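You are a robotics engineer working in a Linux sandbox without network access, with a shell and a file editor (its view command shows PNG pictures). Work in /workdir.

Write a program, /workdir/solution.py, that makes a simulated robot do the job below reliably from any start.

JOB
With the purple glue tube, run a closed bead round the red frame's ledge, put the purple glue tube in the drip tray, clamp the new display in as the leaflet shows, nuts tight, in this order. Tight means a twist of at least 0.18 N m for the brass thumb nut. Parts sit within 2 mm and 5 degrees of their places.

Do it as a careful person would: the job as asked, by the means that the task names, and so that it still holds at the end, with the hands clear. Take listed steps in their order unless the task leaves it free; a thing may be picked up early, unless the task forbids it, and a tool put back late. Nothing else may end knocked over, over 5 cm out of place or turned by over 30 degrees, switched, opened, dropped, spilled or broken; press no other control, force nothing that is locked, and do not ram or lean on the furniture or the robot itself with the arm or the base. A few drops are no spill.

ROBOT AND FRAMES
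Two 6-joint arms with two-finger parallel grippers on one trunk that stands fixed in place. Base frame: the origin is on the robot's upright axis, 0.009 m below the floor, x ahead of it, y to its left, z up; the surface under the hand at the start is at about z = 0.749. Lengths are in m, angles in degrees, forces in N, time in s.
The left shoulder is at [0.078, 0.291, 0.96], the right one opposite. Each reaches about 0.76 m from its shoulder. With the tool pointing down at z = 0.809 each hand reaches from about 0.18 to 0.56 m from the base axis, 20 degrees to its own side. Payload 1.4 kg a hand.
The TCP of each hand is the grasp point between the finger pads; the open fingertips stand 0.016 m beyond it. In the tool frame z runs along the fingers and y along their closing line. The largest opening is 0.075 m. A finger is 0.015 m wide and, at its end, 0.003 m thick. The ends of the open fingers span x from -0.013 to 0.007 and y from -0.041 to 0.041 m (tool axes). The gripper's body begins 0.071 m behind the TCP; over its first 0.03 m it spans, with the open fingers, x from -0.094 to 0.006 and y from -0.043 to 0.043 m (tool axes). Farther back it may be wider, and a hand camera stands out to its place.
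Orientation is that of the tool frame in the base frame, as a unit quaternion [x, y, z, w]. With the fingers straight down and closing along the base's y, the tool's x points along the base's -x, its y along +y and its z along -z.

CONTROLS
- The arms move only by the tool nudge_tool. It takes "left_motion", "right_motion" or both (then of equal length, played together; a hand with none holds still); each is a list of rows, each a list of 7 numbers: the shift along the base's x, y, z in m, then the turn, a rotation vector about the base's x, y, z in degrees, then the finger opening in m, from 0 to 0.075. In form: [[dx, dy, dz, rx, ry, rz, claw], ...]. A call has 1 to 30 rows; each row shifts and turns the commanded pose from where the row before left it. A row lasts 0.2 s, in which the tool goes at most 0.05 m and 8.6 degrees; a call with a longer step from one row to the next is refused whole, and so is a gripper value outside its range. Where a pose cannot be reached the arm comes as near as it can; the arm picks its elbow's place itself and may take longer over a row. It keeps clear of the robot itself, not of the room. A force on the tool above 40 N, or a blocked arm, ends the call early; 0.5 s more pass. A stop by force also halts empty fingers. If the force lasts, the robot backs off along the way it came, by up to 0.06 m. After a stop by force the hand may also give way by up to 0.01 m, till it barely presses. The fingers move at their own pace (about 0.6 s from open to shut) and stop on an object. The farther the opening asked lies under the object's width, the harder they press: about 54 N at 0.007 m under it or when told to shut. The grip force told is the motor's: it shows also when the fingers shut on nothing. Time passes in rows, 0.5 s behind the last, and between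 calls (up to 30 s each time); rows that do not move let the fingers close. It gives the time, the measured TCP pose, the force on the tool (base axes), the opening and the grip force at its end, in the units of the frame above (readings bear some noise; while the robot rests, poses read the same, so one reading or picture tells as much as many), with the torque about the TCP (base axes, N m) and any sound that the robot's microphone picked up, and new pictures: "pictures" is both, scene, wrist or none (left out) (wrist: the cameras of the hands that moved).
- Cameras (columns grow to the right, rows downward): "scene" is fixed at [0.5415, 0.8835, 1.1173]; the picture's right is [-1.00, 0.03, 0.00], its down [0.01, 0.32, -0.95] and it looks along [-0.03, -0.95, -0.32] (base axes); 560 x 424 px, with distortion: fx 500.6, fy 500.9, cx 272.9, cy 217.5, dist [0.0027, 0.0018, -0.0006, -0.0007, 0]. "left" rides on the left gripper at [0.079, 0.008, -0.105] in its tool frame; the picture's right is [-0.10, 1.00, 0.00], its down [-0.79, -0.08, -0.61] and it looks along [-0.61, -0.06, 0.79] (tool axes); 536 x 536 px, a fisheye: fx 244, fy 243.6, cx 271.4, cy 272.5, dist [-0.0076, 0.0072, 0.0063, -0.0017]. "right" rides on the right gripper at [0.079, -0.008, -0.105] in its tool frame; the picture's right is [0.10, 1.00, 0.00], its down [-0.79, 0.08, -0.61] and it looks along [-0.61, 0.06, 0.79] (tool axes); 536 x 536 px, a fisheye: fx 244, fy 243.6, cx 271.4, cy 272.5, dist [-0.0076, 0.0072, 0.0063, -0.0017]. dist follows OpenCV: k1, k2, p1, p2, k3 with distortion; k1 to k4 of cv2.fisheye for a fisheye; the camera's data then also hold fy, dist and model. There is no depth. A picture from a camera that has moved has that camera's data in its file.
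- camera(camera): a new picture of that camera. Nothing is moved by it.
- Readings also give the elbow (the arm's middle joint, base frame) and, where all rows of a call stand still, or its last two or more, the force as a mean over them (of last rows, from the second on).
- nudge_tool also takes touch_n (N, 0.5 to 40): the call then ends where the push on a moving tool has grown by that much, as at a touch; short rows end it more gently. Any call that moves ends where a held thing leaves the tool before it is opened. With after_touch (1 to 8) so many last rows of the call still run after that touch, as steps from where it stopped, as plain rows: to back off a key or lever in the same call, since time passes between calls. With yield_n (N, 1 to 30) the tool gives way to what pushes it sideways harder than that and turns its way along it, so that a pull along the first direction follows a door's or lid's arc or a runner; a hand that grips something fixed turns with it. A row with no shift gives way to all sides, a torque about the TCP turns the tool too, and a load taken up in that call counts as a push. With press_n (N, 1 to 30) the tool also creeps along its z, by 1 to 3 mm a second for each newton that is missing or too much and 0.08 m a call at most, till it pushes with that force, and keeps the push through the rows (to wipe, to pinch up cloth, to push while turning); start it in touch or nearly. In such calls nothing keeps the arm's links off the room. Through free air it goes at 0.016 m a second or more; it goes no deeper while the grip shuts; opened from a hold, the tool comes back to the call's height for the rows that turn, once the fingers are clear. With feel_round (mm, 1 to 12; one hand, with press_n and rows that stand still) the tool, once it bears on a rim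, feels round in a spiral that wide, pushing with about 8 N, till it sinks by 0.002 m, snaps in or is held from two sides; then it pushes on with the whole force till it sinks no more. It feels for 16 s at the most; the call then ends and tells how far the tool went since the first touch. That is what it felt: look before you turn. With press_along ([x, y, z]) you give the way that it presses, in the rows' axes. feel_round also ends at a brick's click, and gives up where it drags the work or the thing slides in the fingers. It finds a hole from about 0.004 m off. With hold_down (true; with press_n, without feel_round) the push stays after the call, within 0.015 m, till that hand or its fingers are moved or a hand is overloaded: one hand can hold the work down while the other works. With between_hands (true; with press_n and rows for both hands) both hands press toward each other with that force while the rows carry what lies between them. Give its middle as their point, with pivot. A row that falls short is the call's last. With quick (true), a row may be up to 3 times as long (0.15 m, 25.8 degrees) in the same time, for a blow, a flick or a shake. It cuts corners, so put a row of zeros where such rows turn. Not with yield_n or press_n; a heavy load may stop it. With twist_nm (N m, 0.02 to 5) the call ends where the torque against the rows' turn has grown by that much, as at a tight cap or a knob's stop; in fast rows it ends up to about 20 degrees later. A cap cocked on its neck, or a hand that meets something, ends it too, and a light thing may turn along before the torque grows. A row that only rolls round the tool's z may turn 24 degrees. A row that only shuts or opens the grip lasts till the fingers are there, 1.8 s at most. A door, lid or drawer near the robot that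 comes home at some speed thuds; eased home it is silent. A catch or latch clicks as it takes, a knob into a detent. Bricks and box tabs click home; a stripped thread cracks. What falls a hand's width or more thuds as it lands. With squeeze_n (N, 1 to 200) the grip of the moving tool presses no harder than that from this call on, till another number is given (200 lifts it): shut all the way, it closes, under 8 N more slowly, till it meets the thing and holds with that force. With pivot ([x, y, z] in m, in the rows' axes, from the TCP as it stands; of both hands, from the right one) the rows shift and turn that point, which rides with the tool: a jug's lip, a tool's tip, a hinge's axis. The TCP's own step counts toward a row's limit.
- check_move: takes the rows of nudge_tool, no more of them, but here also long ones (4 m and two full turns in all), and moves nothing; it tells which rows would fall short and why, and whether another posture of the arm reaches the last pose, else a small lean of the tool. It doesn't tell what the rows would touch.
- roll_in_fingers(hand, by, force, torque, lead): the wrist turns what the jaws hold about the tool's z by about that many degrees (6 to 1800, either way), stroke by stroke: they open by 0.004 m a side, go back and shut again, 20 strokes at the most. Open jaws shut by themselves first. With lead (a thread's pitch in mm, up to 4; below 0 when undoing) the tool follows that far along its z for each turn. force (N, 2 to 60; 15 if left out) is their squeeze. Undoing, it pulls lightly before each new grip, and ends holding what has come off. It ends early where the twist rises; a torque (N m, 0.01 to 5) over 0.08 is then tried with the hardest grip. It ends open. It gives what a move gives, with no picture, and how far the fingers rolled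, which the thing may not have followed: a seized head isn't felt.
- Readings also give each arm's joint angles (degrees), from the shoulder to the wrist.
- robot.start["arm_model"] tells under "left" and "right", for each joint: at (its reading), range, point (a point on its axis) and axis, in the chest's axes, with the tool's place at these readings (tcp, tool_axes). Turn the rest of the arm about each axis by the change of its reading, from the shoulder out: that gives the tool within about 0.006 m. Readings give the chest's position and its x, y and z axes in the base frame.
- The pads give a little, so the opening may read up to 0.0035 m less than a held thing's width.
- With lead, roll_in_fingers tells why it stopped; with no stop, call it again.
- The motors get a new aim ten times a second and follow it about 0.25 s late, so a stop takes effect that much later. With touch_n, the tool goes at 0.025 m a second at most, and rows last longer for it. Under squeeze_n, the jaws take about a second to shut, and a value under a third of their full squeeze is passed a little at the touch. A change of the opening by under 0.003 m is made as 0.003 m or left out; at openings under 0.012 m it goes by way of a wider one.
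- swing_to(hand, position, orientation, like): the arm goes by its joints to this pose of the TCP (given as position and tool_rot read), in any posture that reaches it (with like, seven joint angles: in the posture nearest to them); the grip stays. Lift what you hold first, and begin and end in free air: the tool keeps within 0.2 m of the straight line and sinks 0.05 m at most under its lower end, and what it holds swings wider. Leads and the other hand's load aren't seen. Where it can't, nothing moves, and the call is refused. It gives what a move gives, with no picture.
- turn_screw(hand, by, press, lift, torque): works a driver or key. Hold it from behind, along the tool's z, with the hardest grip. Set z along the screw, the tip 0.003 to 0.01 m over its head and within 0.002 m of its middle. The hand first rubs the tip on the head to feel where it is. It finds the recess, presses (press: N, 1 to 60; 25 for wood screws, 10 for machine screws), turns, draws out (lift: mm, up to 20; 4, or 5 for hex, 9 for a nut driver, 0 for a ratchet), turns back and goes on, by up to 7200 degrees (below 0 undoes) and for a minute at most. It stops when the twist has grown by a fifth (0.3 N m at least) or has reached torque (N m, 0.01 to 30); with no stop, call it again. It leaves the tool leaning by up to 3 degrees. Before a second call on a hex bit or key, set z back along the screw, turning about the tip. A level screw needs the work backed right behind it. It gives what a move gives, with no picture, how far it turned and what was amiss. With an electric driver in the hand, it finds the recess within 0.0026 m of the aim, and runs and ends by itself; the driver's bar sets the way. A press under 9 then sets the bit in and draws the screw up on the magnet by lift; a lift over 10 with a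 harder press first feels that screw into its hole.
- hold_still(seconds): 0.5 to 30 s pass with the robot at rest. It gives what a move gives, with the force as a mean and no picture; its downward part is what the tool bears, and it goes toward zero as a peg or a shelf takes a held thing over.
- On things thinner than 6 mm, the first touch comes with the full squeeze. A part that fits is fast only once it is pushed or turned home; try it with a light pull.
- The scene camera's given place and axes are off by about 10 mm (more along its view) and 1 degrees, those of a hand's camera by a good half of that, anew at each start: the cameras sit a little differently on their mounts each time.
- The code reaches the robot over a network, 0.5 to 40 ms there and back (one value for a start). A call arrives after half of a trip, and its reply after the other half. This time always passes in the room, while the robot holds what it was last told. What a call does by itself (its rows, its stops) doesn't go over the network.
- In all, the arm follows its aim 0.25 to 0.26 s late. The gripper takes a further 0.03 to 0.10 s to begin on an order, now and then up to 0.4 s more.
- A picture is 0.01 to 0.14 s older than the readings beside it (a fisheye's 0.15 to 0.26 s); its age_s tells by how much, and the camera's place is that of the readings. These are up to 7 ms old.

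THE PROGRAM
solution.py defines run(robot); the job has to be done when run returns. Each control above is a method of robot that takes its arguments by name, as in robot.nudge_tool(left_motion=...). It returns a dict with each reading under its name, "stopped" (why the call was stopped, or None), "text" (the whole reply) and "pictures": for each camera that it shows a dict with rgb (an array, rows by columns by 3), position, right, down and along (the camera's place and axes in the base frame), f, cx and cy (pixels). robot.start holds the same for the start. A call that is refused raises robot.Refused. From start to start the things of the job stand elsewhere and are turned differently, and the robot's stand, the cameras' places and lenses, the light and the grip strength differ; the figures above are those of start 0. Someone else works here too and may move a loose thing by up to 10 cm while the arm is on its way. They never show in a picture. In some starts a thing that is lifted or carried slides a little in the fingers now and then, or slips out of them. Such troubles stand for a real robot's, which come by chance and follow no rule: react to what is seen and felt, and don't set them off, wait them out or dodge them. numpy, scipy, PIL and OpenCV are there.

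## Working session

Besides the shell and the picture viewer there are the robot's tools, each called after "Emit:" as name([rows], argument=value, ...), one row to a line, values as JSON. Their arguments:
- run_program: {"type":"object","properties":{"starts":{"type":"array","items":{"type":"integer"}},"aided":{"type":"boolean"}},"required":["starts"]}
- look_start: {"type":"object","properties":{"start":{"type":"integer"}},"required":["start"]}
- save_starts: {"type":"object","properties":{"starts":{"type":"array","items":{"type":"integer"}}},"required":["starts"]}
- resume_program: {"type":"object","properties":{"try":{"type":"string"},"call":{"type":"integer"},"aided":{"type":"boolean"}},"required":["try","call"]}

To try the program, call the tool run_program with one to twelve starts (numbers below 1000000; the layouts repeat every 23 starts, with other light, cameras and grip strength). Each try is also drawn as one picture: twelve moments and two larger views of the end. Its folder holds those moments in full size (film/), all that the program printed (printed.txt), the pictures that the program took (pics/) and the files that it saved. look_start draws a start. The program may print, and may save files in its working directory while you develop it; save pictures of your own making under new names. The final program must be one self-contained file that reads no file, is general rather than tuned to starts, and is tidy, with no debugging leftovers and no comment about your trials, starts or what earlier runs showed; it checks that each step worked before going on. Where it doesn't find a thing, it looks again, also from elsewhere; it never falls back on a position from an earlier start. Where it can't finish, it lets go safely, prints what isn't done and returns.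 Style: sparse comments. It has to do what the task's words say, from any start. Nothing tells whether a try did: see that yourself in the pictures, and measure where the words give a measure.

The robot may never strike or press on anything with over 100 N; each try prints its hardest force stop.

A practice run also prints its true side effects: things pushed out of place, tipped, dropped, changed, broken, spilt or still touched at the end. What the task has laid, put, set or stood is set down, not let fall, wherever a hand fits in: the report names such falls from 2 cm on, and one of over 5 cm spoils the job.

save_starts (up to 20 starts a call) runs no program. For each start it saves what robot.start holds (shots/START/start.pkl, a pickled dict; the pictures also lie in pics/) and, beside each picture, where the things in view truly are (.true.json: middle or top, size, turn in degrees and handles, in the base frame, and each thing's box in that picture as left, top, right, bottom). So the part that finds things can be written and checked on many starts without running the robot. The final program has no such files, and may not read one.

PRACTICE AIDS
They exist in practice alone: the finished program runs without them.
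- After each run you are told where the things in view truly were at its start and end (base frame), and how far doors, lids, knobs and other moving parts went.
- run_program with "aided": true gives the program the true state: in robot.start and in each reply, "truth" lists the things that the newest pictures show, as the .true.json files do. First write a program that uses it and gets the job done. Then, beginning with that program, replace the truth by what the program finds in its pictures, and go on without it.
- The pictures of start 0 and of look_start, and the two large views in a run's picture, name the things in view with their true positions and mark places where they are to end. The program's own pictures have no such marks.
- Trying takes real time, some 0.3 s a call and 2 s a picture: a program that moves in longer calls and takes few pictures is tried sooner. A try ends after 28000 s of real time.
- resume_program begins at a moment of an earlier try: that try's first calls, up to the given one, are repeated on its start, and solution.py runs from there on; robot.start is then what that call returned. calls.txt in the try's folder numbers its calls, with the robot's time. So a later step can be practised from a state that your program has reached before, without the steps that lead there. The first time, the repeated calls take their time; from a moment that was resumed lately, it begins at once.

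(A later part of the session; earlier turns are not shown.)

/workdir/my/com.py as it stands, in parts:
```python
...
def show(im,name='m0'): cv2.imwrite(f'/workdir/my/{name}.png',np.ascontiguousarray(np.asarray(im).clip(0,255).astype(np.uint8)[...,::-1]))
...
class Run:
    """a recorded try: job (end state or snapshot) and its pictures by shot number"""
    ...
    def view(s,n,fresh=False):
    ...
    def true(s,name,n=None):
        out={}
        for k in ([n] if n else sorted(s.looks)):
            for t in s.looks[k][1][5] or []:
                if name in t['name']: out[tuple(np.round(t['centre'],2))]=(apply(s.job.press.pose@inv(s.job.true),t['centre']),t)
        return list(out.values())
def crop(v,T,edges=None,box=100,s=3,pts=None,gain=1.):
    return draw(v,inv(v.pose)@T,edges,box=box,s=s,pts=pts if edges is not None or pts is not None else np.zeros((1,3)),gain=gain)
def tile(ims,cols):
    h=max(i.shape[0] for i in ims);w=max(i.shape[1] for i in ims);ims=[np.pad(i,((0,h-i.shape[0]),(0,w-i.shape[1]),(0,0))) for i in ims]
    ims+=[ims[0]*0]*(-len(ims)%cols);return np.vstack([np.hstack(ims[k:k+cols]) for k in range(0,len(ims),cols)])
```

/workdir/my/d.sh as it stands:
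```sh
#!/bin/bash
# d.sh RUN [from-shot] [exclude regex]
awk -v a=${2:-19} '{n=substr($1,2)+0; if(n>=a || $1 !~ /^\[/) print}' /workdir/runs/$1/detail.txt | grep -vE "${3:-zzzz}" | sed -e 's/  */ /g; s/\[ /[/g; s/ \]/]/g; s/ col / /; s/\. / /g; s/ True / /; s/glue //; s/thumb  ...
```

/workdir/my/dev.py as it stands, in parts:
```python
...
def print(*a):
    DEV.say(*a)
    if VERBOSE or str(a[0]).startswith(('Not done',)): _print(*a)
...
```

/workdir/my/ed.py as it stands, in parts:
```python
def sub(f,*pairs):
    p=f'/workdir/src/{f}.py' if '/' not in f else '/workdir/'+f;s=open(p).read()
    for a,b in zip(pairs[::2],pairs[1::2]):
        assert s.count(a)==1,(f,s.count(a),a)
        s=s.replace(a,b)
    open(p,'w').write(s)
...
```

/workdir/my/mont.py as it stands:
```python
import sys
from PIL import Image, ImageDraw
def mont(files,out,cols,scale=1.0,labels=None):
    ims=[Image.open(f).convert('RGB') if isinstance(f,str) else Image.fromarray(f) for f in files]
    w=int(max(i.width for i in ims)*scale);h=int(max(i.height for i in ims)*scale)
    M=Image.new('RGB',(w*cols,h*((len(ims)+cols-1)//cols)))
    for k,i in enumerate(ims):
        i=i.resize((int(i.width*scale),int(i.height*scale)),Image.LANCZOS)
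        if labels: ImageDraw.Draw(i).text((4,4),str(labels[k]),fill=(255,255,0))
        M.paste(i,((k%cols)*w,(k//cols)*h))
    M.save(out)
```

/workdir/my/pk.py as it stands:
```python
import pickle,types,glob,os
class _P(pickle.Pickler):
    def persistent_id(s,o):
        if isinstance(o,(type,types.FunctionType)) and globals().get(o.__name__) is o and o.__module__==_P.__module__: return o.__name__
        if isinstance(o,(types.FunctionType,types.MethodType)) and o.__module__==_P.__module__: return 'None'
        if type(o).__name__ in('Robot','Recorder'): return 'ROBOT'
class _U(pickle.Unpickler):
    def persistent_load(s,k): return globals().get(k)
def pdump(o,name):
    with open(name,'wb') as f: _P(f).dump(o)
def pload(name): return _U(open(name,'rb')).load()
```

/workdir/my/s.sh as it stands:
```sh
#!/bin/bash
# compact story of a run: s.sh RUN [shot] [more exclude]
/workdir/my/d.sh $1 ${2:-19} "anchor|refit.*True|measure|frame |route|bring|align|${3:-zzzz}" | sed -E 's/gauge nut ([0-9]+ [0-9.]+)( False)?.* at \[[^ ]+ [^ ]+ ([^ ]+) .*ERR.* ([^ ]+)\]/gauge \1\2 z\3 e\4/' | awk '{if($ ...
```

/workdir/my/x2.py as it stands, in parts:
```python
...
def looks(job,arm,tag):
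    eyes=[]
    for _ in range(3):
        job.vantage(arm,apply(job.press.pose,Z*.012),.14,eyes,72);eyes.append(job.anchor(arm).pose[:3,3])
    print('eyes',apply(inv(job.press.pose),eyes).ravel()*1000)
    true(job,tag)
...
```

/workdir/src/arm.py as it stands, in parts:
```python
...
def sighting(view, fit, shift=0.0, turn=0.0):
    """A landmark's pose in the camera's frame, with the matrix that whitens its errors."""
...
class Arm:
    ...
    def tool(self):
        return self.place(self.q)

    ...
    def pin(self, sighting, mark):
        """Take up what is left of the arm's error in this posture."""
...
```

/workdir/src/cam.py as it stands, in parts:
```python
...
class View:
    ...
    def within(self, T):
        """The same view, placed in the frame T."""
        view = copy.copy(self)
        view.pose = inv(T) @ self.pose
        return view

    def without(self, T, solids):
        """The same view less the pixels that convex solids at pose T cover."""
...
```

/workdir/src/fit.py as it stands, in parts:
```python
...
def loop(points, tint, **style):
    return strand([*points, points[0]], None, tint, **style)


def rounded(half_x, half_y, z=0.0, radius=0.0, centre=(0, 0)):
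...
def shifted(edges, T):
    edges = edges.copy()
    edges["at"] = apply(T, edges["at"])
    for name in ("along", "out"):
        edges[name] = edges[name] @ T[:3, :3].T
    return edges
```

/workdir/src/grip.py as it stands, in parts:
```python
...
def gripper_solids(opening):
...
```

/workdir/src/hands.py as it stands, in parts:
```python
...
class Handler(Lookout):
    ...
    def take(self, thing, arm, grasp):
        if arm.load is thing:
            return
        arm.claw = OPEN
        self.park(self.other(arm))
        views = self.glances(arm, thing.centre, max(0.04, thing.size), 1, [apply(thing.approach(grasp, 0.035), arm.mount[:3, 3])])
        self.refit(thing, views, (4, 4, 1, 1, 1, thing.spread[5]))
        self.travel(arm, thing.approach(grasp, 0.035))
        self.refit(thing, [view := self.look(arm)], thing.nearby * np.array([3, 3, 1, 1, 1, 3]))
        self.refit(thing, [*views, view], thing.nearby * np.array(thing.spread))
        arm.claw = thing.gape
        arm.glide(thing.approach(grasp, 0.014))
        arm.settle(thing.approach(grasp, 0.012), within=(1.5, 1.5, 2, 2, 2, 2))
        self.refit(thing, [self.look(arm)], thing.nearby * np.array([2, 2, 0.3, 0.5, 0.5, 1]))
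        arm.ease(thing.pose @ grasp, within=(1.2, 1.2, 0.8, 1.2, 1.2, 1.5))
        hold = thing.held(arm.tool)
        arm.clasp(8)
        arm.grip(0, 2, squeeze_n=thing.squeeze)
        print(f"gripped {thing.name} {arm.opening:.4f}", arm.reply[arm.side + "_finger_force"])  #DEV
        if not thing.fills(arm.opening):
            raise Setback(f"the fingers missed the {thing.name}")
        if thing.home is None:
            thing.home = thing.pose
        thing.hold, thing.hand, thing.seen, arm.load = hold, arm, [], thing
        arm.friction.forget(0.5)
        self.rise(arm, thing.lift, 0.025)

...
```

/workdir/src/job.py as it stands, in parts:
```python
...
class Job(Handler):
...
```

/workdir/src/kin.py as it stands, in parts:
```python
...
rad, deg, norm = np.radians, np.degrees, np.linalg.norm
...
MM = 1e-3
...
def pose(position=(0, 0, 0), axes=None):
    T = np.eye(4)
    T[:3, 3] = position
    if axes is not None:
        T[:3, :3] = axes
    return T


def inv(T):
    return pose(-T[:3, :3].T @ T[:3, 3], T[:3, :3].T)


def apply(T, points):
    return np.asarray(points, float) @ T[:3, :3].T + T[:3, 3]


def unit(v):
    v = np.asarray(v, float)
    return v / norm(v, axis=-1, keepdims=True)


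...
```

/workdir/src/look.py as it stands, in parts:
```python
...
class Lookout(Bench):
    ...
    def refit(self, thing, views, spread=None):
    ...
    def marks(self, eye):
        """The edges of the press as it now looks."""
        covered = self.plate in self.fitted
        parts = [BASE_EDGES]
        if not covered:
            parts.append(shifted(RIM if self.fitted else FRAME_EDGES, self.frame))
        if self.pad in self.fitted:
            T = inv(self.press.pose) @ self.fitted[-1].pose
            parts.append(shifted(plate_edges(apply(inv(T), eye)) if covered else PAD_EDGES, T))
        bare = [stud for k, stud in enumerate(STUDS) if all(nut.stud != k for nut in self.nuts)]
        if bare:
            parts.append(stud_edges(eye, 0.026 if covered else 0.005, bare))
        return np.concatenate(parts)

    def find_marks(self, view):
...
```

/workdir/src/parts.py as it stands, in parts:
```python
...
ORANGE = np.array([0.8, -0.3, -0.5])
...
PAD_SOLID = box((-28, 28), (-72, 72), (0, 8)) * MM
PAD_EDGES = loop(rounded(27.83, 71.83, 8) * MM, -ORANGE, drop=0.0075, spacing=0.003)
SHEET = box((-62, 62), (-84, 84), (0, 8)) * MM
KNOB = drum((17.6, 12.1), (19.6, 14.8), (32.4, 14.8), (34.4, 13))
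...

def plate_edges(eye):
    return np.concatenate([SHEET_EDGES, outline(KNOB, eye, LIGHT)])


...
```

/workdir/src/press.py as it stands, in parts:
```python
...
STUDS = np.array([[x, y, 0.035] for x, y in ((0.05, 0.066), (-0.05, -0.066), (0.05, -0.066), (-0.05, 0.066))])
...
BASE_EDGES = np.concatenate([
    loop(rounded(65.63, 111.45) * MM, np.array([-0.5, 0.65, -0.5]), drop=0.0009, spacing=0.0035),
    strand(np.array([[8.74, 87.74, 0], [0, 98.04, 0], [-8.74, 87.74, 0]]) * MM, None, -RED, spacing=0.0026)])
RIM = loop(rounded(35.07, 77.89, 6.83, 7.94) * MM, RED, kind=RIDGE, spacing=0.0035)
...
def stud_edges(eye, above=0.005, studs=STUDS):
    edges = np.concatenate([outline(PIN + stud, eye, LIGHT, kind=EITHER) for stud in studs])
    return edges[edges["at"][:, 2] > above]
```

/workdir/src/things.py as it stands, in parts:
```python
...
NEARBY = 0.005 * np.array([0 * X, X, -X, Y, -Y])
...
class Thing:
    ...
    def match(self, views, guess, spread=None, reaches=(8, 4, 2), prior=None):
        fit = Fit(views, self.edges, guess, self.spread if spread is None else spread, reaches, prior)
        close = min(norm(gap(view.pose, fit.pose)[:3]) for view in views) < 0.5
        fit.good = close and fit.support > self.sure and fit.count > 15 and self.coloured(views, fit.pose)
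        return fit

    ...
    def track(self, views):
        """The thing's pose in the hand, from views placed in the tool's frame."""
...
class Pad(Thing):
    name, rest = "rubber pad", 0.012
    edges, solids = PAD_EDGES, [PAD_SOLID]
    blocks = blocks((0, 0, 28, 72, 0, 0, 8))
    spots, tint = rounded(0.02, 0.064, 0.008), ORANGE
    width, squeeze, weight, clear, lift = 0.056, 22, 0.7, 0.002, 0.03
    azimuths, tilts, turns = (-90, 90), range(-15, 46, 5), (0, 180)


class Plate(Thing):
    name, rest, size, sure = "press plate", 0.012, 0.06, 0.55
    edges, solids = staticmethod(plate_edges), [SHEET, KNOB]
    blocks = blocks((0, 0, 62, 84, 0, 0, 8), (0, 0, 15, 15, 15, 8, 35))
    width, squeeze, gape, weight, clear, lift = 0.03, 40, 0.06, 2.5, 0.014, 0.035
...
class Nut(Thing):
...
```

```bash
cd /workdir/my; cat > t1.py <<'E'
from com import *
R=Run('041_start18');j=R.job
ims=[]
for n in (68,69,72,73):
    v=R.view(n);T=R.looks[n+1 if n%2 else n+1][1][6] if 0 else None
    tr=R.true('rubber',n+(1-n%2))
    T=R.looks[71 if n<70 else 75][1][6]
    if n<70: T=j.press.pose@pose(np.array([-0.4,3.9,25.7])*MM)
    ims.append(crop(v,T,PAD_EDGES,box=250,s=2))
show(tile(ims,2))
E
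python t1.py; cd ..; my/d.sh 041_start18 77 "dose|anchor" | cut -c1-150
```

```text
[77] refit pad 244 0.92 d [-1.1 -3.1 -0.1 -0 -0.3 -0.1] at [-0.9 -3.4 7.4 0 -0.3 -0.1] [88 92.] ERR [-0.2 -0.3 -0.6]
[77] check pad [-0.7 -3.2 -0.1 0 -0.3 -0.1]
[77] Setback: the pad does not sit right.
[77] choose pad right cost 1.9 q [28 56 -25 50 18 -53.]
[78] refit pad 133 1.00 d [0.1 0.8 0.9 0.1 1 -0.3] at [-0.9 -2.5 8.4 0 0.7 -0.5] [89 92.] ERR [-0.1 0.6 0.4]
[79] refit pad 129 0.97 d [0.4 2.2 0.1 -0.9 0 0.5] at [-0.8 -0.3 8.4 -0.8 0.6 0.1] [87 89.] ERR [-0.1 2.9 0.4]
[79] refit pad 260 0.98 d [-0.3 -2.1 -0 1 0 -0.2] at [-0.8 -2.4 8.4 0.2 0.7 -0.1] [87 91.] ERR [-0.1 0.7 0.4]
[80] refit pad 130 0.98 d [-0.3 0.7 -0.4 -0.4 -0.4 0.] at [-1.2 -1.8 8 -0.2 0.3 -0.1] [88 90.] ERR [-0.5 1.3 -0.]
[80] gripped pad 0.0535 18.3
[80] bring cost 1.1 [29 57 -26 51 18 -53.]
[82] measure2 pad 149 0.74 d [-0.2 0.8 -1.6 0.9 -1 -0.1] at [1.3 -0.6 22.4 1.1 -1.1 -0.2] [89 91.] ERR [-0.9 1.1 -1.6]
[84] measure4 pad 148 0.74 d [0.1 -0 0.1 0.1 0.2 -0.1] at [-2.4 -3.6 14.6 -0.3 0.8 -0.3] [86 90.] ERR [-0.8 0.6 -2.4]
[86] measure6 pad 140 0.70 d [0.5 3.6 -0.4 -0.6 -0.2 0.] at [0.3 3.3 9 -0.5 0.6 0.1] [86 88.] ERR [-0.8 4.3 -3.]
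[86] align [-1.7 -6.8 0.6 0.5 -0.5 -0.2]
[88] measure8 pad 146 0.74 d [0 0 0 0.2 0.2 -0.] at [-0.1 -0 9.2 0.3 1.7 -0.1] [89 92.] ERR [-0.5 4.9 -2.8]
[88] align [-0.1 -0.2 0.3 -0.6 -1.4 0.1]
[90] measure8 pad 156 0.79 d [0 -0.2 0.1 0.1 -0.2 0.] at [-0 -0.7 9 -0.6 0.9 0.] [86 88.] ERR [-0.5 4.4 -2.]
[90] align [-0.1 1 0.7 0.5 -0.8 -0.1]
[92] refit pad 238 0.92 d [0.1 -3 -0.1 -1 0.5 0.1] at [0.4 -3.1 7.4 -1 0.4 0.1] [88 92.] ERR [-0.1 2 -0.6]
[92] check pad [0.5 -2.9 -0.1 -1 0.4 0.1]
[92] Setback: the pad does not sit right.
[92] choose pad right cost 1.9 q [28 58 -28 53 18 -53.]
[93] refit pad 132 0.99 d [-1.3 -0.4 0.4 0.9 0.3 -0.2] at [-0.9 -3.7 7.8 -0.1 0.8 -0.1] [89 91.] ERR [-1.4 1.3 -0.2]
[94] refit pad 130 0.98 d [1.5 1.6 0.2 -0.9 -0.1 0.5] at [0.4 -1.9 8 -1 0.6 0.4] [86 89.] ERR [-0.1 3.2 0.]
[94] refit pad 227 0.85 d [-0.2 -1.9 1.2 2.1 6.4 -0.2] at [0.4 -3.8 9.2 0.3 7.3 0.3] [87 91.] ERR [0.4 1.1 1.2]
[95] refit pad 104 0.78 d [-0.8 -2.2 -1.1 0 -0.8 -0.2] at [-0.1 -6.1 8.1 0.4 6.4 0.1] [88 90.] ERR [-0.2 -1.2 0.1]
[95] gripped pad 0.0550 20.0
[95] bring cost 1.7 [28 58 -28 53 19 -53.]
[97] measure2 pad 153 0.79 d [0.3 0.3 0.8 0.5 -6.4 -1.2] at [-0.4 2.2 26.7 1.2 -6 -1.1] [89 91.] ERR [-0.6 0.1 -0.3]
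[99] measure4 pad 155 0.81 d [-0.5 0.3 -0.5 -0.1 0.3 0.5] at [-0.1 -1.5 12.9 -0.5 0.6 0.5] [88 90.] ERR [-1.3 0.4 -1.1]
[101] measure6 pad 145 0.76 d [0 0 0 -0 -0 0.] at [-0.5 -0.2 9.6 -0.2 0.7 0.] [88 91.] ERR [-1.5 0.7 -1.4]
[101] align [0.6 -0 -0.2 0.1 -0.6 -0.]
[103] refit pad 237 0.95 d [0 -0.6 2.3 0.4 4.2 0.] at [-0.1 -0.8 9.9 -0.1 4.2 0.] [87 91.] ERR [-0.9 0.1 -0.2]
[103] check pad [0.1 -0.6 2.3 -0.1 4.2 0.]
[103] Setback: the pad does not sit right.
[103] choose pad right cost 2.1 q [26 58 -28 54 25 -54.]
[104] refit pad 133 1.00 d [-1.1 2.1 -0.5 -0.3 0.4 0.] at [-1.5 1.2 9.4 -0.4 4.6 0.] [88 90.] ERR [-2.3 2.1 -0.6]
[105] refit pad 133 1.00 d [1.9 -1.6 0.2 -0.3 -0.8 0.2] at [0.6 -0.2 9.6 -0.7 3.7 0.2] [88 89.] ERR [-0.2 0.8 -0.4]
[105] refit pad 225 0.85 d [0.1 1 0.5 1.2 6.8 -0.1] at [0.6 0.9 10.1 -0.3 10.6 0.1] [87 91.] ERR [0.3 1.8 0.]
[106] refit pad 105 0.79 d [-1.6 -0.5 -0.2 -0.1 -0.4 -0.2] at [-0.9 0.1 9.9 -0.3 10.2 -0.1] [87 87.] ERR [-1.3 1 -0.2]
[106] gripped pad 0.0537 19.8
[106] bring cost 1.1 [27 55 -21 46 23 -54.]
[108] measure2 pad 173 0.86 d [0.1 -0.7 -0.3 -1 -8.1 -0.2] at [-3.1 -4.9 20.7 0 -7.5 -0.7] [86 90.] ERR [-0.1 0.5 -1.4]
[110] measure4 pad 153 0.78 d [-0.1 0.3 -0.3 0.1 0.3 0.] at [-3.8 -2.4 12.3 -0.5 0.8 -0.4] [87 90.] ERR [-1.1 0.9 -1.7]
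[112] measure6 pad 151 0.77 d [-0 0.1 -0.1 0.1 0.1 0.] at [-0.5 -0.2 9.4 0.1 0.1 -0.1] [89 91.] ERR [-0.7 1.8 -1.6]
[112] align [0.7 0.1 0.1 -0.1 -0.1 0.2]
[114] refit pad 239 0.96 d [-0.3 -1.6 2 0 4.3 -0.1] at [-0.2 -1.8 9.5 -0.5 4.3 -0.1] [89 92.] ERR [-0.1 0.3 -0.5]
[114] check pad [-0.1 -1.6 2 -0.5 4.3 -0.1]
[114] Setback: the pad does not sit right.
[114] == step 4 the pad onto the display False 960.8 cpu 50
[114] Not done: the pad onto the display
```

View /workdir/my/m0.png

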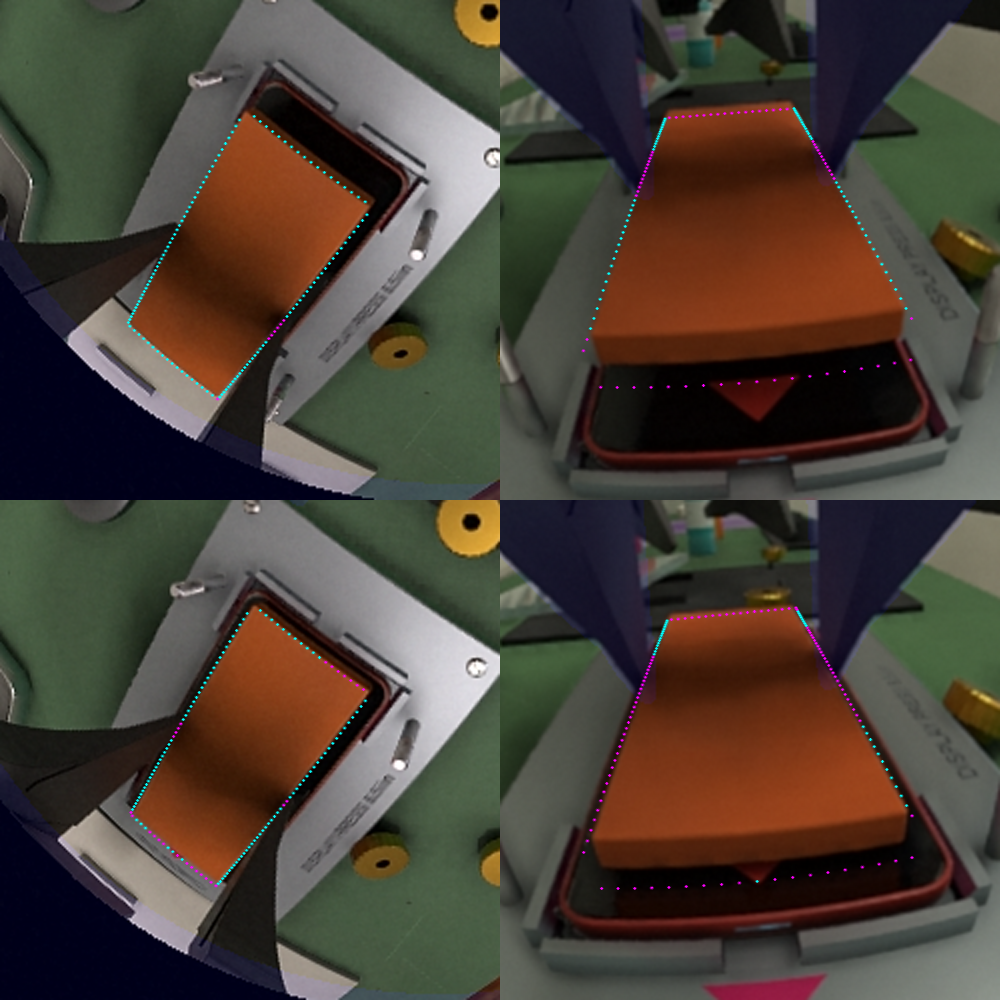

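```bash
cd /workdir/my; cat > trk.py <<'E'
# replay in-hand tracking: trk.py THING RUNGLOB [patch-file]
from com import *
import re,glob,os
name=sys.argv[1]
if len(sys.argv)>3: exec(open(sys.argv[3]).read())
key={'tube':('purple',.0765,Tube),'display':('new display',.0015,Display),'pad':('rubber',.004,Pad),'plate':('clear',.0172,Plate),'nut':('nut',.007,Nut)}[name]
np.set_printoptions(precision=1);allE=[]
for d in sorted(sum((glob.glob('/workdir/runs/'+g) for g in sys.argv[2].split(',')),[])):
    ev=[(int(m[1]),m[2]) for l in open(d+'/detail.txt') if (m:=re.match(r'\[(\d+)\] (measure|gripped)\d* \D*'+name,l))]
    if not ev: continue
    R=Run(os.path.basename(d));out=[];th=None
    for n,w in ev:
        if w=='gripped': th=None;out.append('|');continue
        if n not in R.looks or n-1 not in R.looks or n-1<R.first: continue
        v,o=R.view(n),R.view(n-1);o=o.without(v.tool,gripper_solids(v.opening))
        if th is None:
            th=key[2]();th.sheathed=False;th.hold=inv(R.looks[n][1][3]@inv(v.arm.mount))@v.load
        f=th.track([x.within(v.tool) for x in (o,v)]);th.hold=f.pose
        p=apply(v.tool@f.pose,Z*key[1]);t=[p-x[0] for x in R.true(key[0],n)]
        if t:
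            e=min(t,key=norm)@R.job.press.pose[:3,:3]*1000;allE.append(e);out.append(f'{norm(e[:2]):.1f}/{e[2]:.0f}({f.support*100:.0f})')
    print(os.path.basename(d),*out)
E=np.array(allE);print('mean',E.mean(0),'std',E.std(0).round(2),'max',abs(E).max(0))
E
cat > p1.py <<'E'
top=loop(rounded(27.83,71.83,8)*MM,-ORANGE,spacing=0.003)
def pad_edges(eye):
    return np.concatenate([PAD_EDGES,top[((eye-top['at'])*top['out']).sum(1)>0.25*abs(eye[2])]])
Pad.edges=staticmethod(pad_edges)
E
(python trk.py pad '04[01]*' > /tmp/a.txt &  python trk.py pad '04[01]*' p1.py > /tmp/b.txt; wait); cat /tmp/a.txt /tmp/b.txt
```

```text
040_start11 | 0.5/-2(81) 0.5/-2(84) 0.3/-2(88) 0.6/-2(89)
040_start21 | 0.8/-1(80) 0.9/-0(71) 1.2/-1(78) 1.4/-1(76) 1.1/-1(78)
040_start8 | 0.4/-1(88) 0.7/-0(74) 0.1/-0(70)
041_start0 | 1.2/0(84) 0.1/-1(80) 0.9/-1(80) 0.6/-1(79)
041_start17 | 1.6/-2(84) 2.0/0(83) 6.9/-2(91) 6.9/-3(89) 6.8/-3(89) | 3.5/-2(81) 0.3/-2(84) 0.5/-2(86) 0.5/-2(84)
041_start18 | 2.6/-2(82) 2.6/-2(79) 2.3/-2(81) 2.9/-2(81) | 4.9/-2(73) 4.4/-3(73) 4.4/-3(70) 4.9/-3(74) 4.4/-2(79) | 0.6/-0(81) 1.4/-1(81) 1.7/-1(76) | 0.6/-1(84) 1.4/-2(78) 1.9/-2(77)
041_start8 | 1.0/-1(80) 0.9/-1(81) 0.5/-0(81)
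mean [-0.1  0.1 -1.5] std [0.7 2.6 0.9] max [1.8 6.9 3.1]
040_start11 | 0.5/-2(83) 0.5/-2(83) 0.2/-3(86) 0.5/-2(86)
040_start21 | 0.9/-1(66) 0.9/-1(65) 1.1/-2(66) 1.4/-2(60) 1.3/-2(63)
040_start8 | 0.4/-1(74) 0.7/-0(70) 0.2/-0(60)
041_start0 | 1.2/0(77) 0.7/-0(78) 0.1/-1(78) 0.5/-1(79)
041_start17 | 1.0/-1(81) 1.9/0(82) 2.5/-2(79) 2.3/-3(78) 2.1/-3(78) | 0.7/-2(80) 0.3/-2(86) 0.5/-2(87) 0.5/-2(85)
041_start18 | 0.8/-1(78) 0.2/-1(77) 1.1/-2(76) 0.4/-1(77) | 1.3/-1(71) 1.0/-2(70) 0.9/-3(64) 1.2/-2(67) 0.9/-2(71) | 0.6/-0(80) 1.4/-1(80) 1.7/-1(76) | 0.7/-1(82) 1.4/-2(77) 1.8/-1(75)
041_start8 | 1.0/-1(76) 0.9/-1(77) 0.5/-1(79)
mean [-0.2  0.1 -1.4] std [0.6 0.9 0.8] max [1.8 2.5 2.7]
```

```bash
cd /workdir/my; for w in 27.2 26.6; do cat > p$w.py <<E
PAD_EDGES = loop(rounded($w, 71.83, 8) * MM, -ORANGE, drop=0.0075, spacing=0.003)
top=loop(rounded($w,71.83,8)*MM,-ORANGE,spacing=0.003)
def pad_edges(eye):
    return np.concatenate([PAD_EDGES,top[((eye-top['at'])*top['out']).sum(1)>0.25*abs(eye[2])]])
Pad.edges=staticmethod(pad_edges)
E
python trk.py pad '04[01]*' p$w.py > /tmp/$w.txt & done; wait; cat /tmp/27.2.txt /tmp/26.6.txt
```

```text
040_start11 | 0.4/-0(88) 0.3/-1(91) 0.4/-1(93) 0.2/-1(95)
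040_start21 | 0.3/-1(76) 0.3/-0(78) 0.7/0(77) 1.0/-0(81) 0.9/0(76)
040_start8 | 0.1/-1(79) 0.3/-0(81) 0.5/-0(73)
041_start0 | 1.2/0(89) 0.2/-0(90) 0.6/-1(92) 0.2/-1(92)
041_start17 | 0.6/-1(98) 1.6/0(68) 0.7/-0(97) 0.7/-1(100) 0.7/-1(100) | 0.6/-1(98) 0.9/-1(87) 0.0/-1(93) 0.8/-1(100)
041_start18 | 0.8/-1(98) 0.7/-1(96) 0.8/-1(92) 0.9/-0(93) | 0.6/-0(94) 0.6/-1(88) 0.6/-1(81) 0.3/-1(85) 0.3/-0(88) | 0.7/-0(95) 0.8/-0(90) 1.0/-0(87) | 0.2/-1(92) 0.7/-1(91) 0.9/-1(90)
041_start8 | 0.5/-1(90) 1.0/-1(88) 0.6/-0(91)
mean [-0.1 -0.1 -0.6] std [0.5 0.5 0.5] max [1.3 1.2 1.3]
040_start11 | 0.4/1(78) 0.3/1(88) 0.7/0(88) 0.1/1(90)
040_start21 | 0.1/1(74) 0.3/1(72) 0.3/1(79) 0.6/1(76) 0.7/2(79)
040_start8 | 0.6/-1(68) 0.4/-0(67) 1.2/-0(62)
041_start0 | 1.3/0(77) 0.4/-0(73) 0.5/-1(75) 0.2/-1(76)
041_start17 | 0.8/-0(81) 0.9/0(76) 0.6/1(69) 0.7/-1(79) 0.8/-1(79) | 0.9/-0(82) 1.5/-0(65) 0.4/-1(73) 1.1/-1(76)
041_start18 | 0.5/-0(86) 0.5/-0(87) 0.7/-0(84) 0.7/0(86) | 0.8/0(82) 1.2/-0(81) 1.2/-0(75) 0.5/-0(79) 0.9/1(82) | 0.7/1(87) 0.9/1(88) 0.9/0(89) | 0.5/-1(71) 0.6/-0(92) 0.2/0(85)
041_start8 | 0.2/-0(76) 1.4/-1(74) 1.0/-0(77)
mean [ 0.  -0.3  0.1] std [0.5 0.5 0.7] max [1.2 1.5 1.8]
```

```bash
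cd /workdir/my; python - <<'E'
from ed import *
sub('parts','''PAD_EDGES = loop(rounded(27.83, 71.83, 8) * MM, -ORANGE, drop=0.0075, spacing=0.003)
''','', '''def plate_edges(eye):''','''def pad_edges(eye, half_width=27.83):
    shape, top = (loop(rounded(half_width, 71.83, 8) * MM, -ORANGE, drop=drop, spacing=0.003) for drop in (0.0075, 0))
    return np.concatenate([shape, top[((eye - top["at"]) * top["out"]).sum(1) > 0.25 * abs(eye[2])]])


def plate_edges(eye):''')
sub('things','''    edges, solids = PAD_EDGES, [PAD_SOLID]
''','''    solids = [PAD_SOLID]
''','''    azimuths, tilts, turns = (-90, 90), range(-15, 46, 5), (0, 180)

''','''    azimuths, tilts, turns = (-90, 90), range(-15, 46, 5), (0, 180)

    def edges(self, eye):
        """The rubber is narrower while it is squeezed."""
        return pad_edges(eye, 27.1 if self.in_hand else 27.83)

''')
sub('parts','def pad_edges(eye, half_width=27.83):','def pad_edges(eye, half_width):')
sub('look','''            parts.append(shifted(plate_edges(apply(inv(T), eye)) if covered else PAD_EDGES, T))''','''            parts.append(shifted(self.fitted[-1].edges(apply(inv(T), eye)), T))''')
sub('hands','''        self.refit(thing, [*views, view], thing.nearby * np.array(thing.spread))
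''','''        if thing.size < 0.03:
            self.refit(thing, [*views, view], thing.nearby * np.array(thing.spread))
''')
E
cat ed.py; grep -n PAD_EDGES ../src/*.py; cd ..; my/s.sh 041_start17 100 "dose" | tail -42
```

```text
def sub(f,*pairs):
    p=f'/workdir/src/{f}.py' if '/' not in f else '/workdir/'+f;s=open(p).read()
    for a,b in zip(pairs[::2],pairs[1::2]):
        assert s.count(a)==1,(f,s.count(a),a)
        s=s.replace(a,b)
    open(p,'w').write(s)
def put(f,start,end,new):
    p=f'/workdir/src/{f}.py' if '/' not in f else '/workdir/'+f;s=open(p).read();assert s.count(start)==1,(s.count(start),start);a=s.index(start);b=s.index(end,a+1) if end else len(s)
    open(p,'w').write(s[:a]+new+s[b:])
[120] choose nut right cost 0.3 q [38 44 6 37 2 -55.]
[123] gripped nut 0.0248 26.6
[131] nut at [0 -0.2 -2.7]
[133] check nut [1.1 1.8 0.5 0 0 -0.]
[133] == step 8 nut 2 onto its stud 1051.6 cpu 59
[133] strokes right 30 0.0
 gauge 66 0.69 z32.8 e2.8 gauge 72 0.76 z32.8 e2.8 | 6 | 6 | 3 | 3 | 2 gauge 71 0.75 z29.8 e2.8 | 8 | 6 | 4 | 5 | 1 gauge 71 0.75 z26.5 e2.5 | 13 gauge 67 0.71 z26.2 e2.2
[138] == step 9 nut 2 down to the plate 1285.7 cpu 62
[138] choose nut right cost 1.0 q [53 51 -6 22 -21 46.]
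[141] gripped nut 0.0248 26.1
[147] WEAK right 206 0.52 [0.1 0 -0.3]
[149] WEAK right 202 0.52 [-0.2 1.5 -0.9]
[149] nut at [0.2 1.9 -4.9]
[151] check nut [1 -0 1.6 0 0 0.]
[151] == step 10 nut 3 onto its stud 1375.2 cpu 68
[151] strokes right 27 10.0
 gauge 64 0.67 z31.8 e1.8 gauge 72 0.76 z32 e2. | 6 | 6 | 6 | 7 | 5 gauge 74 0.78 z29.6 e2.6 | 8
[154] Setback: the fingers missed the nut.
 gauge 70 0.73 z27 e1.
[156] WEAK right 147 0.53 [4.4 -2.8 3.8]
 gauge 70 0.73 z28.3 e2.3 | 6 | 8 | 9 | 9 gauge 67 0.70 z26.5 e1.5
[157] == step 11 nut 3 down to the plate 1606.0 cpu 71
[157] choose nut right cost 0.6 q [-11 25 44 2 13 -75.]
[159] refit nut 38 0.40 False d [2 6.3 1.9 0.2 -0.5 0.1] at [-101.5 -365 -10.3 -9.8 -8.9 -0.4] [86 89.] ERR [6.5 -2 0.5]
[159] Setback: the nut is not where it was.
[163] spot nut 213 0.59 d [0 0 0 -3.9 -6 -0.2] at [-103.3 -365.6 -9.1 -3.9 -5.9 -0.4] [80 85.] ERR [5 -3.4 1.8]
[163] choose nut right cost 0.6 q [-10 29 33 17 -17 60.]
[166] gripped nut 0.0244 27.4
[170] WEAK right 184 0.53 [0.1 0.4 -0.4]
[178] WEAK right 183 0.55 [0.1 0.2 0.1]
[180] nut at [2.8 0.3 -1.8]
[180] Setback: the nut missed its stud.
[180] choose nut right cost 0.2 q False
[188] WEAK right 195 0.54 [0.1 0.2 0.]
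[190] WEAK right 179 0.50 [0.2 -0.4 0.3]
[190] nut at [1.9 0.2 -1.7]
[190] Setback: the nut missed its stud.
[190] choose nut right cost 0.2 q False
[202] nut at [2.9 0.3 -3.9]
[202] Setback: the nut missed its stud.
[202] == step 12 nut 4 onto its stud False 1889.6 cpu 98
[202] Not done: nut 4 onto its stud
```

```bash
cd /workdir; my/d.sh 041_start17 85 "dose|stroke" | awk '{n=substr($1,2)+0; if(n<=104 || (n>=129&&n<=135) || (n>=166&&n<=181)) print}' | cut -c1-150
```

```text
[85] anchor left 229 0.91 [-0.3 -0.8 -0.5]
[86] anchor right 110 0.97 [0.2 -0.4 -0.]
[86] measure2 plate 448 0.94 d [0.6 0.3 0.7 -0.2 -0.2 0.2] at [-2.9 0.7 55.6 0.2 0 -179.5] ERR [0 -0.4 -0.2]
[87] anchor left 182 0.90 [0 -0.2 -0.2]
[88] anchor right 97 0.94 [0.2 -0.2 0.2]
[88] measure4 plate 439 0.92 d [0 -0 -0 -0 -0 -0.] at [0.4 -1.6 43.4 -0 -0.1 -179.9] ERR [0.4 -0.6 -0.4]
[89] anchor left 156 0.92 [-0.2 0.1 0.3]
[90] anchor right 82 0.98 [-0.5 0.3 -1.7]
[90] measure6 plate 444 0.93 d [0 0 0 0 -0.1 0.] at [-0.5 0.2 35.9 -0.7 0.2 -179.9] ERR [0.6 0.1 -0.9]
[90] align [1.2 -0.4 2.1 -0.2 -0.7 -0.2]
[91] anchor left 158 0.93 [0 -0 -0.]
[92] anchor right 88 0.97 [0 -0.3 -0.]
[92] measure8 plate 438 0.93 d [0 0 0 -0 -0.1 0.] at [0.1 -0.4 38.3 0.3 -0.1 180.] ERR [0.1 -0.4 -0.5]
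[92] align [-0.2 0.8 -0.3 -0.1 -0.3 0.2]
[93] anchor left 133 0.94 [0 -0 0.]
[94] anchor right 86 0.99 [0.4 0.1 0.6]
[94] measure8 plate 439 0.94 d [0 -0 0 0 -0.1 0.] at [1.1 0.3 31.7 0.4 -0.2 179.9] ERR [0.1 -0.7 -1.1]
[95] anchor left 91 1.00 [-0.1 -0.1 -0.]
[96] anchor right 106 1.00 [0.3 -0.1 0.8]
[96] measure8 plate 384 0.83 d [0 -0 0 0 -0.1 0.1] at [1 0.1 20 -0.5 -0.4 180.] ERR [-0.1 0.1 -0.8]
[97] anchor left 73 0.95 [-0 0.1 0.2]
[98] anchor right 153 0.99 [-0.3 0.1 -1.6]
[98] refit plate 521 0.90 d [1.2 -0.3 2.3 0.1 -0.3 0.1] at [1.2 -0.3 17.8 0.4 0.1 -179.9] ERR [0.1 -0.2 -1.]
[98] check plate [-1.2 0.3 2.3 -0.1 0.3 0.1]
[98] == step 5 the plate over the studs 650.1 cpu 43
[98] choose nut left cost 0.8 q [-47 38 24 -2 28 -39.]
[99] refit nut 74 0.76 d [0.3 -0.4 1.3 -0.6 0.5 -0.2] at [-75.2 25.3 -9.7 -1.1 -20.2 -0.6] [74 76.] ERR [1.1 -1.7 -1.1]
[100] refit nut 69 0.71 d [-1.5 -0.7 1.3 -0.2 -1.1 0.2] at [-76.8 24.6 -8.3 -1.3 -21.2 -0.3] [88 89.] ERR [-0.6 -2.4 0.2]
[100] refit nut 129 0.67 d [2.3 -0.1 -0.8 -3 -3.9 -1.1] at [-74.5 24.5 -9.1 -4.5 -25.2 -0.8] [78 80.] ERR [1.3 -2.1 -0.8]
[101] refit nut 81 0.84 d [0.5 -0.7 0.5 -0 -0.2 -0.] at [-74 23.8 -8.6 -4.5 -25.4 -0.8] [85 86.] ERR [1.7 -2.8 -0.3]
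[101] gripped nut 0.0248 26.7
[101] bring cost 0.2 [-26 57 -30 43 -2 3.]
[102] anchor right 482 0.85 [-0.7 0.2 0.5]
[103] anchor left 513 0.90 [0.2 0.7 0.4]
[103] measure2 nut 65 0.80 d [0.2 -0.3 0.2 0.1 0 0.] at [51.4 66.4 54.3 0.4 -0.1 -29.6] [81 83.] ERR [0.8 -1.1 -0.7]
[104] anchor right 383 0.70 [-0.6 3.3 -0.2]
[129] anchor right 279 0.68 [0 -0.3 -0.4]
[129] measure6 nut 63 0.68 d [0 0 -0 -0.3 -0.2 0.] at [-50 -65.9 36.9 -0.2 -0.5 -136.] [83 86.] ERR [0.5 -1.4 2.9]
[129] align [-0.1 -0.1 0.2 0.3 -0 0.2]
[130] anchor left 359 0.74 [0 0.1 -0.]
[131] anchor right 272 0.68 [0 0.2 -0.1]
[131] measure8 nut 64 0.70 d [0.1 -0.1 -0.2 -0.3 -0.2 0.] at [-50 -66.2 32.3 -0.3 -0.8 -134.8] [85 86.] ERR [0.5 -0.7 2.3]
[131] nut at [0 -0.2 -2.7]
[132] anchor left 347 0.75 [-0.4 -0.8 0.3]
[133] anchor right 263 0.63 [0 0.1 -1.3]
[133] refit nut 123 0.69 d [0.6 -2 0.5 -3.3 -2.8 0.] at [-49.5 -68 29.5 1.6 -5.3 -134.9] [77 83.] ERR [0.7 -2.2 -0.5]
[133] check nut [1.1 1.8 0.5 0 0 -0.]
[133] == step 8 nut 2 onto its stud 1051.6 cpu 59
[134] anchor right 284 0.65 [0.2 0.3 2.5]
[134] gauge nut 66 0.69 d [-0 2.3 3.3 0 0 134.6] at [-49.5 -65.8 32.8 -0 0 -0.4] [86 87.] ERR [1 -0.3 2.8]
[135] anchor right 262 0.63 [0.1 -0.1 -0.1]
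[135] gauge nut 72 0.76 d [0.5 0.3 -0 -0 0 0.] at [-49.5 -65.7 32.8 -0 0 -0.4] [86 87.] ERR [1 -0.2 2.8]
[166] refit nut 67 0.70 d [-0.6 1.3 0.2 -0.3 -0 0.] at [-104.5 -364.4 -8.2 -0.3 -0 -0.3] [86 89.] ERR [4.6 -2.5 2.8]
[166] gripped nut 0.0244 27.4
[166] bring cost 0.1 [45 51 -21 37 -3 11.]
[167] anchor left 263 0.67 [1.2 2.2 2.1]
[168] anchor right 217 0.59 [-0.2 1 1.]
[168] measure2 nut 60 0.67 d [-0.3 -0.2 0.8 0 -0.1 0.] at [-52 65.6 59.7 -1.3 -0.6 104.5] [82 83.] ERR [-1.5 0.8 0.7]
[169] anchor left 250 0.69 [-0.2 0.2 0.2]
[170] WEAK right 184 0.53 [0.1 0.4 -0.4]
[170] measure4 nut 63 0.74 d [-0.4 -0.3 0.3 -0.1 0 -0.] at [-50.6 69.1 46.6 0 -0.9 104.7] [81 82.] ERR [-2.2 0.4 0.6]
[171] anchor left 237 0.71 [-0.1 -0.1 0.]
[172] anchor right 190 0.55 [3.2 -2 1.5]
[172] measure6 nut 71 0.84 d [0.3 0.2 -0.3 -0 -0.1 -0.] at [-47 64.6 37.6 0.9 0.2 103.] [79 82.] ERR [1.7 -1.1 2.6]
[172] align [-6 2.8 -0.7 -0.2 -0.5 0.4]
[173] anchor left 227 0.67 [-0 0.2 0.1]
[174] anchor right 193 0.58 [0.7 -0.9 -0.3]
[174] measure8 nut 73 0.84 d [0.2 0.2 -0.2 0.1 -0.2 -0.] at [-49.2 65.3 37.1 0.4 0.5 105.3] [80 83.] ERR [1.5 -0.4 2.1]
[174] align [-1.7 1.3 -0.1 0.1 -0.3 -0.1]
[175] anchor left 219 0.66 [0 -0.1 0.]
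[176] anchor right 185 0.57 [-0 -0.2 0.]
[176] measure8 nut 74 0.86 d [0.2 0.1 -0.2 0.1 -0.1 0.] at [-49.3 65.8 36.9 0.2 0.5 107.5] [81 83.] ERR [2.3 -1 1.9]
[176] align [-1.3 0.4 0.1 0.2 -0.2 -0.5]
[177] anchor left 236 0.70 [0.1 -0.1 0.]
[178] WEAK right 183 0.55 [0.1 0.2 0.1]
[178] measure8 nut 72 0.83 d [0.1 0.1 -0.1 0 -0.2 0.] at [-49.7 66.1 37.6 0.3 0.4 106.6] [79 82.] ERR [1.9 -0.7 1.6]
[178] align [-0.6 -0.2 -0.8 0.1 -0.3 -0.3]
[179] anchor left 217 0.67 [-0.1 -0.1 -0.]
[180] anchor right 187 0.56 [0.5 -0 -0.9]
[180] measure8 nut 71 0.78 d [-0.1 -0 0 0 -0.1 0.] at [-47.2 66.3 33.2 -0.3 -0.1 103.3] [81 83.] ERR [2.4 -0.4 1.2]
[180] nut at [2.8 0.3 -1.8]
[180] Setback: the nut missed its stud.
[180] choose nut right cost 0.2 q False
[180] bring cost 0.2 [45 53 -24 41 -7 26.]
[181] anchor left 305 0.65 [-0.4 -0.6 -0.8]
```

```bash
cd /workdir/my; cat > t3.py <<'E'
from com import *
import re,glob,os
np.set_printoptions(precision=1)
def variants(j):
    bare=lambda:[s for k,s in enumerate(STUDS) if all(n.stud!=k for n in j.nuts)]
    st=lambda eye,ab:[stud_edges(eye,ab,bare())] if bare() else []
    T=lambda:inv(j.press.pose)@j.pad.pose
    pad=lambda eye:shifted(pad_edges(apply(inv(T()),eye),27.83),T())
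    return dict(now=lambda eye:Job.marks(j,eye),base=lambda eye:np.concatenate([BASE_EDGES,*st(eye,.026)]),base5=lambda eye:np.concatenate([BASE_EDGES,*st(eye,.005)]),
       pad=lambda eye:np.concatenate([BASE_EDGES,pad(eye),*st(eye,.005)]),rim=lambda eye:np.concatenate([BASE_EDGES,pad(eye),shifted(RIM,j.frame),*st(eye,.005)]))
for name in sys.argv[1:]:
    R=Run(name,'s5');j=R.job;L=open(R.dir+'/detail.txt').read().split('\n');n0=j.shots
    print(name,'plate truth',[(n,*(apply(inv(j.press.pose),t[0][0])*1000-[0,0,17.2]).round().tolist()) for n in range(n0,max(R.looks),12) if (t:=R.true('clear',n))])
    for vn,marks in variants(j).items():
        j.marks=marks;E=[];S=[]
        for nut in j.nuts: nut.stud=None
        for a in j.arms: a.local=a.local*0
        for l in L:
            if (m:=re.match(r'\[(\d+)\] == step \d+ thumb nut (\d) onto its stud True',l)): j.nuts[int(m[2])-1].stud=int(m[2])-1
            if (m:=re.match(r'\[(\d+)\] (anchor|WEAK)',l)) and int(m[1])>n0:
                n=int(m[1]);v=R.view(n);a=[x for x in j.arms if x.side==v.arm.side][0]
                a.local=a.local*math.exp(-abs(a.q-v.q).max()/rad(30)) if abs(a.q-v.q).max()>rad(8) else a.local
                a.q=v.q;a.play=(v.q[0]-a.PLAY,v.q[0]+a.PLAY);v.pose=a.tool@a.mount
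                f=j.find_marks(v);a.pin(sighting(v,f),j.press.pose);v.pose=a.tool@a.mount;S.append((f.count,f.support))
                c=[t[0] for t in R.true('nut',n) if t[0][2]>j.table+.03]
                if c:
                    c=min(c,key=lambda p:norm(p-v.pose[:3,3]));g=max((Nut().match([v],pose(c-Z*.007+s*.5),(3,3,1,3,3,.01),prior=pose(c-Z*.007)) for s in NEARBY),key=counted)
                    if g.support>.55: E.append(norm(np.cross(apply(g.pose,Z*.007)-c,unit(c-v.pose[:3,3])))*1000)
        print(' ',vn,len(E),'err',np.percentile(E,[50,80,95,100]),'count',np.percentile([s[0] for s in S],[0,10,50]),'sup',100*np.percentile([s[1] for s in S],[0,10,50]))
E
(python t3.py 041_start17 040_start11 > /tmp/a.txt 2>&1 &  python t3.py 041_start8 041_start0 > /tmp/b.txt 2>&1; wait); cat /tmp/a.txt /tmp/b.txt
```

```text
041_start17 plate truth [(98, 1.0, -0.0, 19.0), (110, 1.0, -0.0, 19.0), (122, 1.0, -0.0, 16.0), (134, 1.0, -0.0, 16.0), (146, -0.0, -1.0, 17.0), (158, -1.0, 0.0, 17.0), (170, -1.0, 0.0, 17.0), (182, -1.0, 0.0, 17.0), (194, -1.0, 0.0, 17.0)]
  now 71 err [1.9 2.7 4.6 5.6] count [166.  210.5 298. ] sup [43.3 48.2 61. ]
  base 72 err [0.9 1.4 3.1 6.1] count [ 93. 128. 153.] sup [55.2 59.5 75.8]
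  base5 72 err [0.9 1.4 3.  4.6] count [ 93. 139. 172.] sup [56.1 60.4 73.9]
  pad 72 err [0.7 1.1 1.7 2.3] count [149.  226.5 271. ] sup [47.3 59.3 65.2]
  rim 73 err [0.8 1.1 1.7 3.9] count [158.  227.5 282. ] sup [37.4 47.6 52.5]
040_start11 plate truth [(113, 1.0, -1.0, 16.0), (125, 1.0, -1.0, 16.0), (137, 1.0, -1.0, 16.0), (149, 1.0, -1.0, 16.0), (161, 1.0, -1.0, 16.0), (173, 1.0, -1.0, 16.0), (185, 1.0, -1.0, 16.0), (197, 1.0, -1.0, 16.0)]
Traceback (most recent call last):
  File "/workdir/my/t3.py", line 24, in <module>
    f=j.find_marks(v);a.pin(sighting(v,f),j.press.pose);v.pose=a.tool@a.mount;S.append((f.count,f.support))
  File "<string>", line 130, in find_marks
AttributeError: 'Press' object has no attribute 'hand'
041_start8 plate truth [(105, 1.0, 1.0, 16.0), (117, 1.0, 1.0, 16.0), (129, 0.0, 1.0, 18.0), (141, 0.0, 1.0, 18.0), (153, -1.0, 2.0, 17.0), (165, -1.0, 2.0, 17.0), (177, -1.0, 2.0, 17.0), (189, -1.0, 2.0, 17.0), (201, -1.0, 2.0, 17.0), (213, -1.0, 2.0, 17.0), (225, -1.0, 2.0, 17.0), (237, -1.0, 2.0, 17.0), (249, -1.0, 2.0, 17.0), (261, -1.0, 2.0, 17.0), (273, -1.0, 2.0, 17.0), (285, -1.0, 2.0, 17.0)]
  now 118 err [1.3 2.4 4.5 4.7] count [109.  208.3 271. ] sup [34.8 49.7 59.1]
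  base 130 err [1.3 2.1 3.6 5.7] count [ 70. 100. 140.] sup [41.6 53.6 70.6]
  base5 131 err [1.3 1.9 3.4 5.2] count [ 70.  107.2 160. ] sup [48.3 56.4 69.1]
  pad 130 err [0.9 1.3 2.7 3.9] count [107.  167.7 229.5] sup [41.3 46.3 59. ]
  rim 130 err [1.  1.7 3.1 4. ] count [119.  177.  238.5] sup [34.1 37.9 48.3]
041_start0 plate truth [(91, 1.0, 0.0, 19.0), (103, 1.0, 0.0, 19.0), (115, 1.0, 0.0, 17.0), (127, 1.0, 0.0, 17.0)]
  now 35 err [1.  1.3 2.9 3.8] count [180. 195. 265.] sup [54.9 60.4 67.7]
  base 29 err [1.6 3.3 6.5 6.9] count [ 56.  90. 131.] sup [41.2 59.5 69.7]
  base5 30 err [1.6 3.2 6.5 6.8] count [ 72. 108. 157.] sup [45.9 58.1 66.5]
  pad 34 err [1.  1.8 4.  4.7] count [135. 150. 208.] sup [47.2 50.3 60.1]
  rim 34 err [1.  1.3 3.8 4.5] count [146. 154. 224.] sup [39.  42.9 49. ]
```

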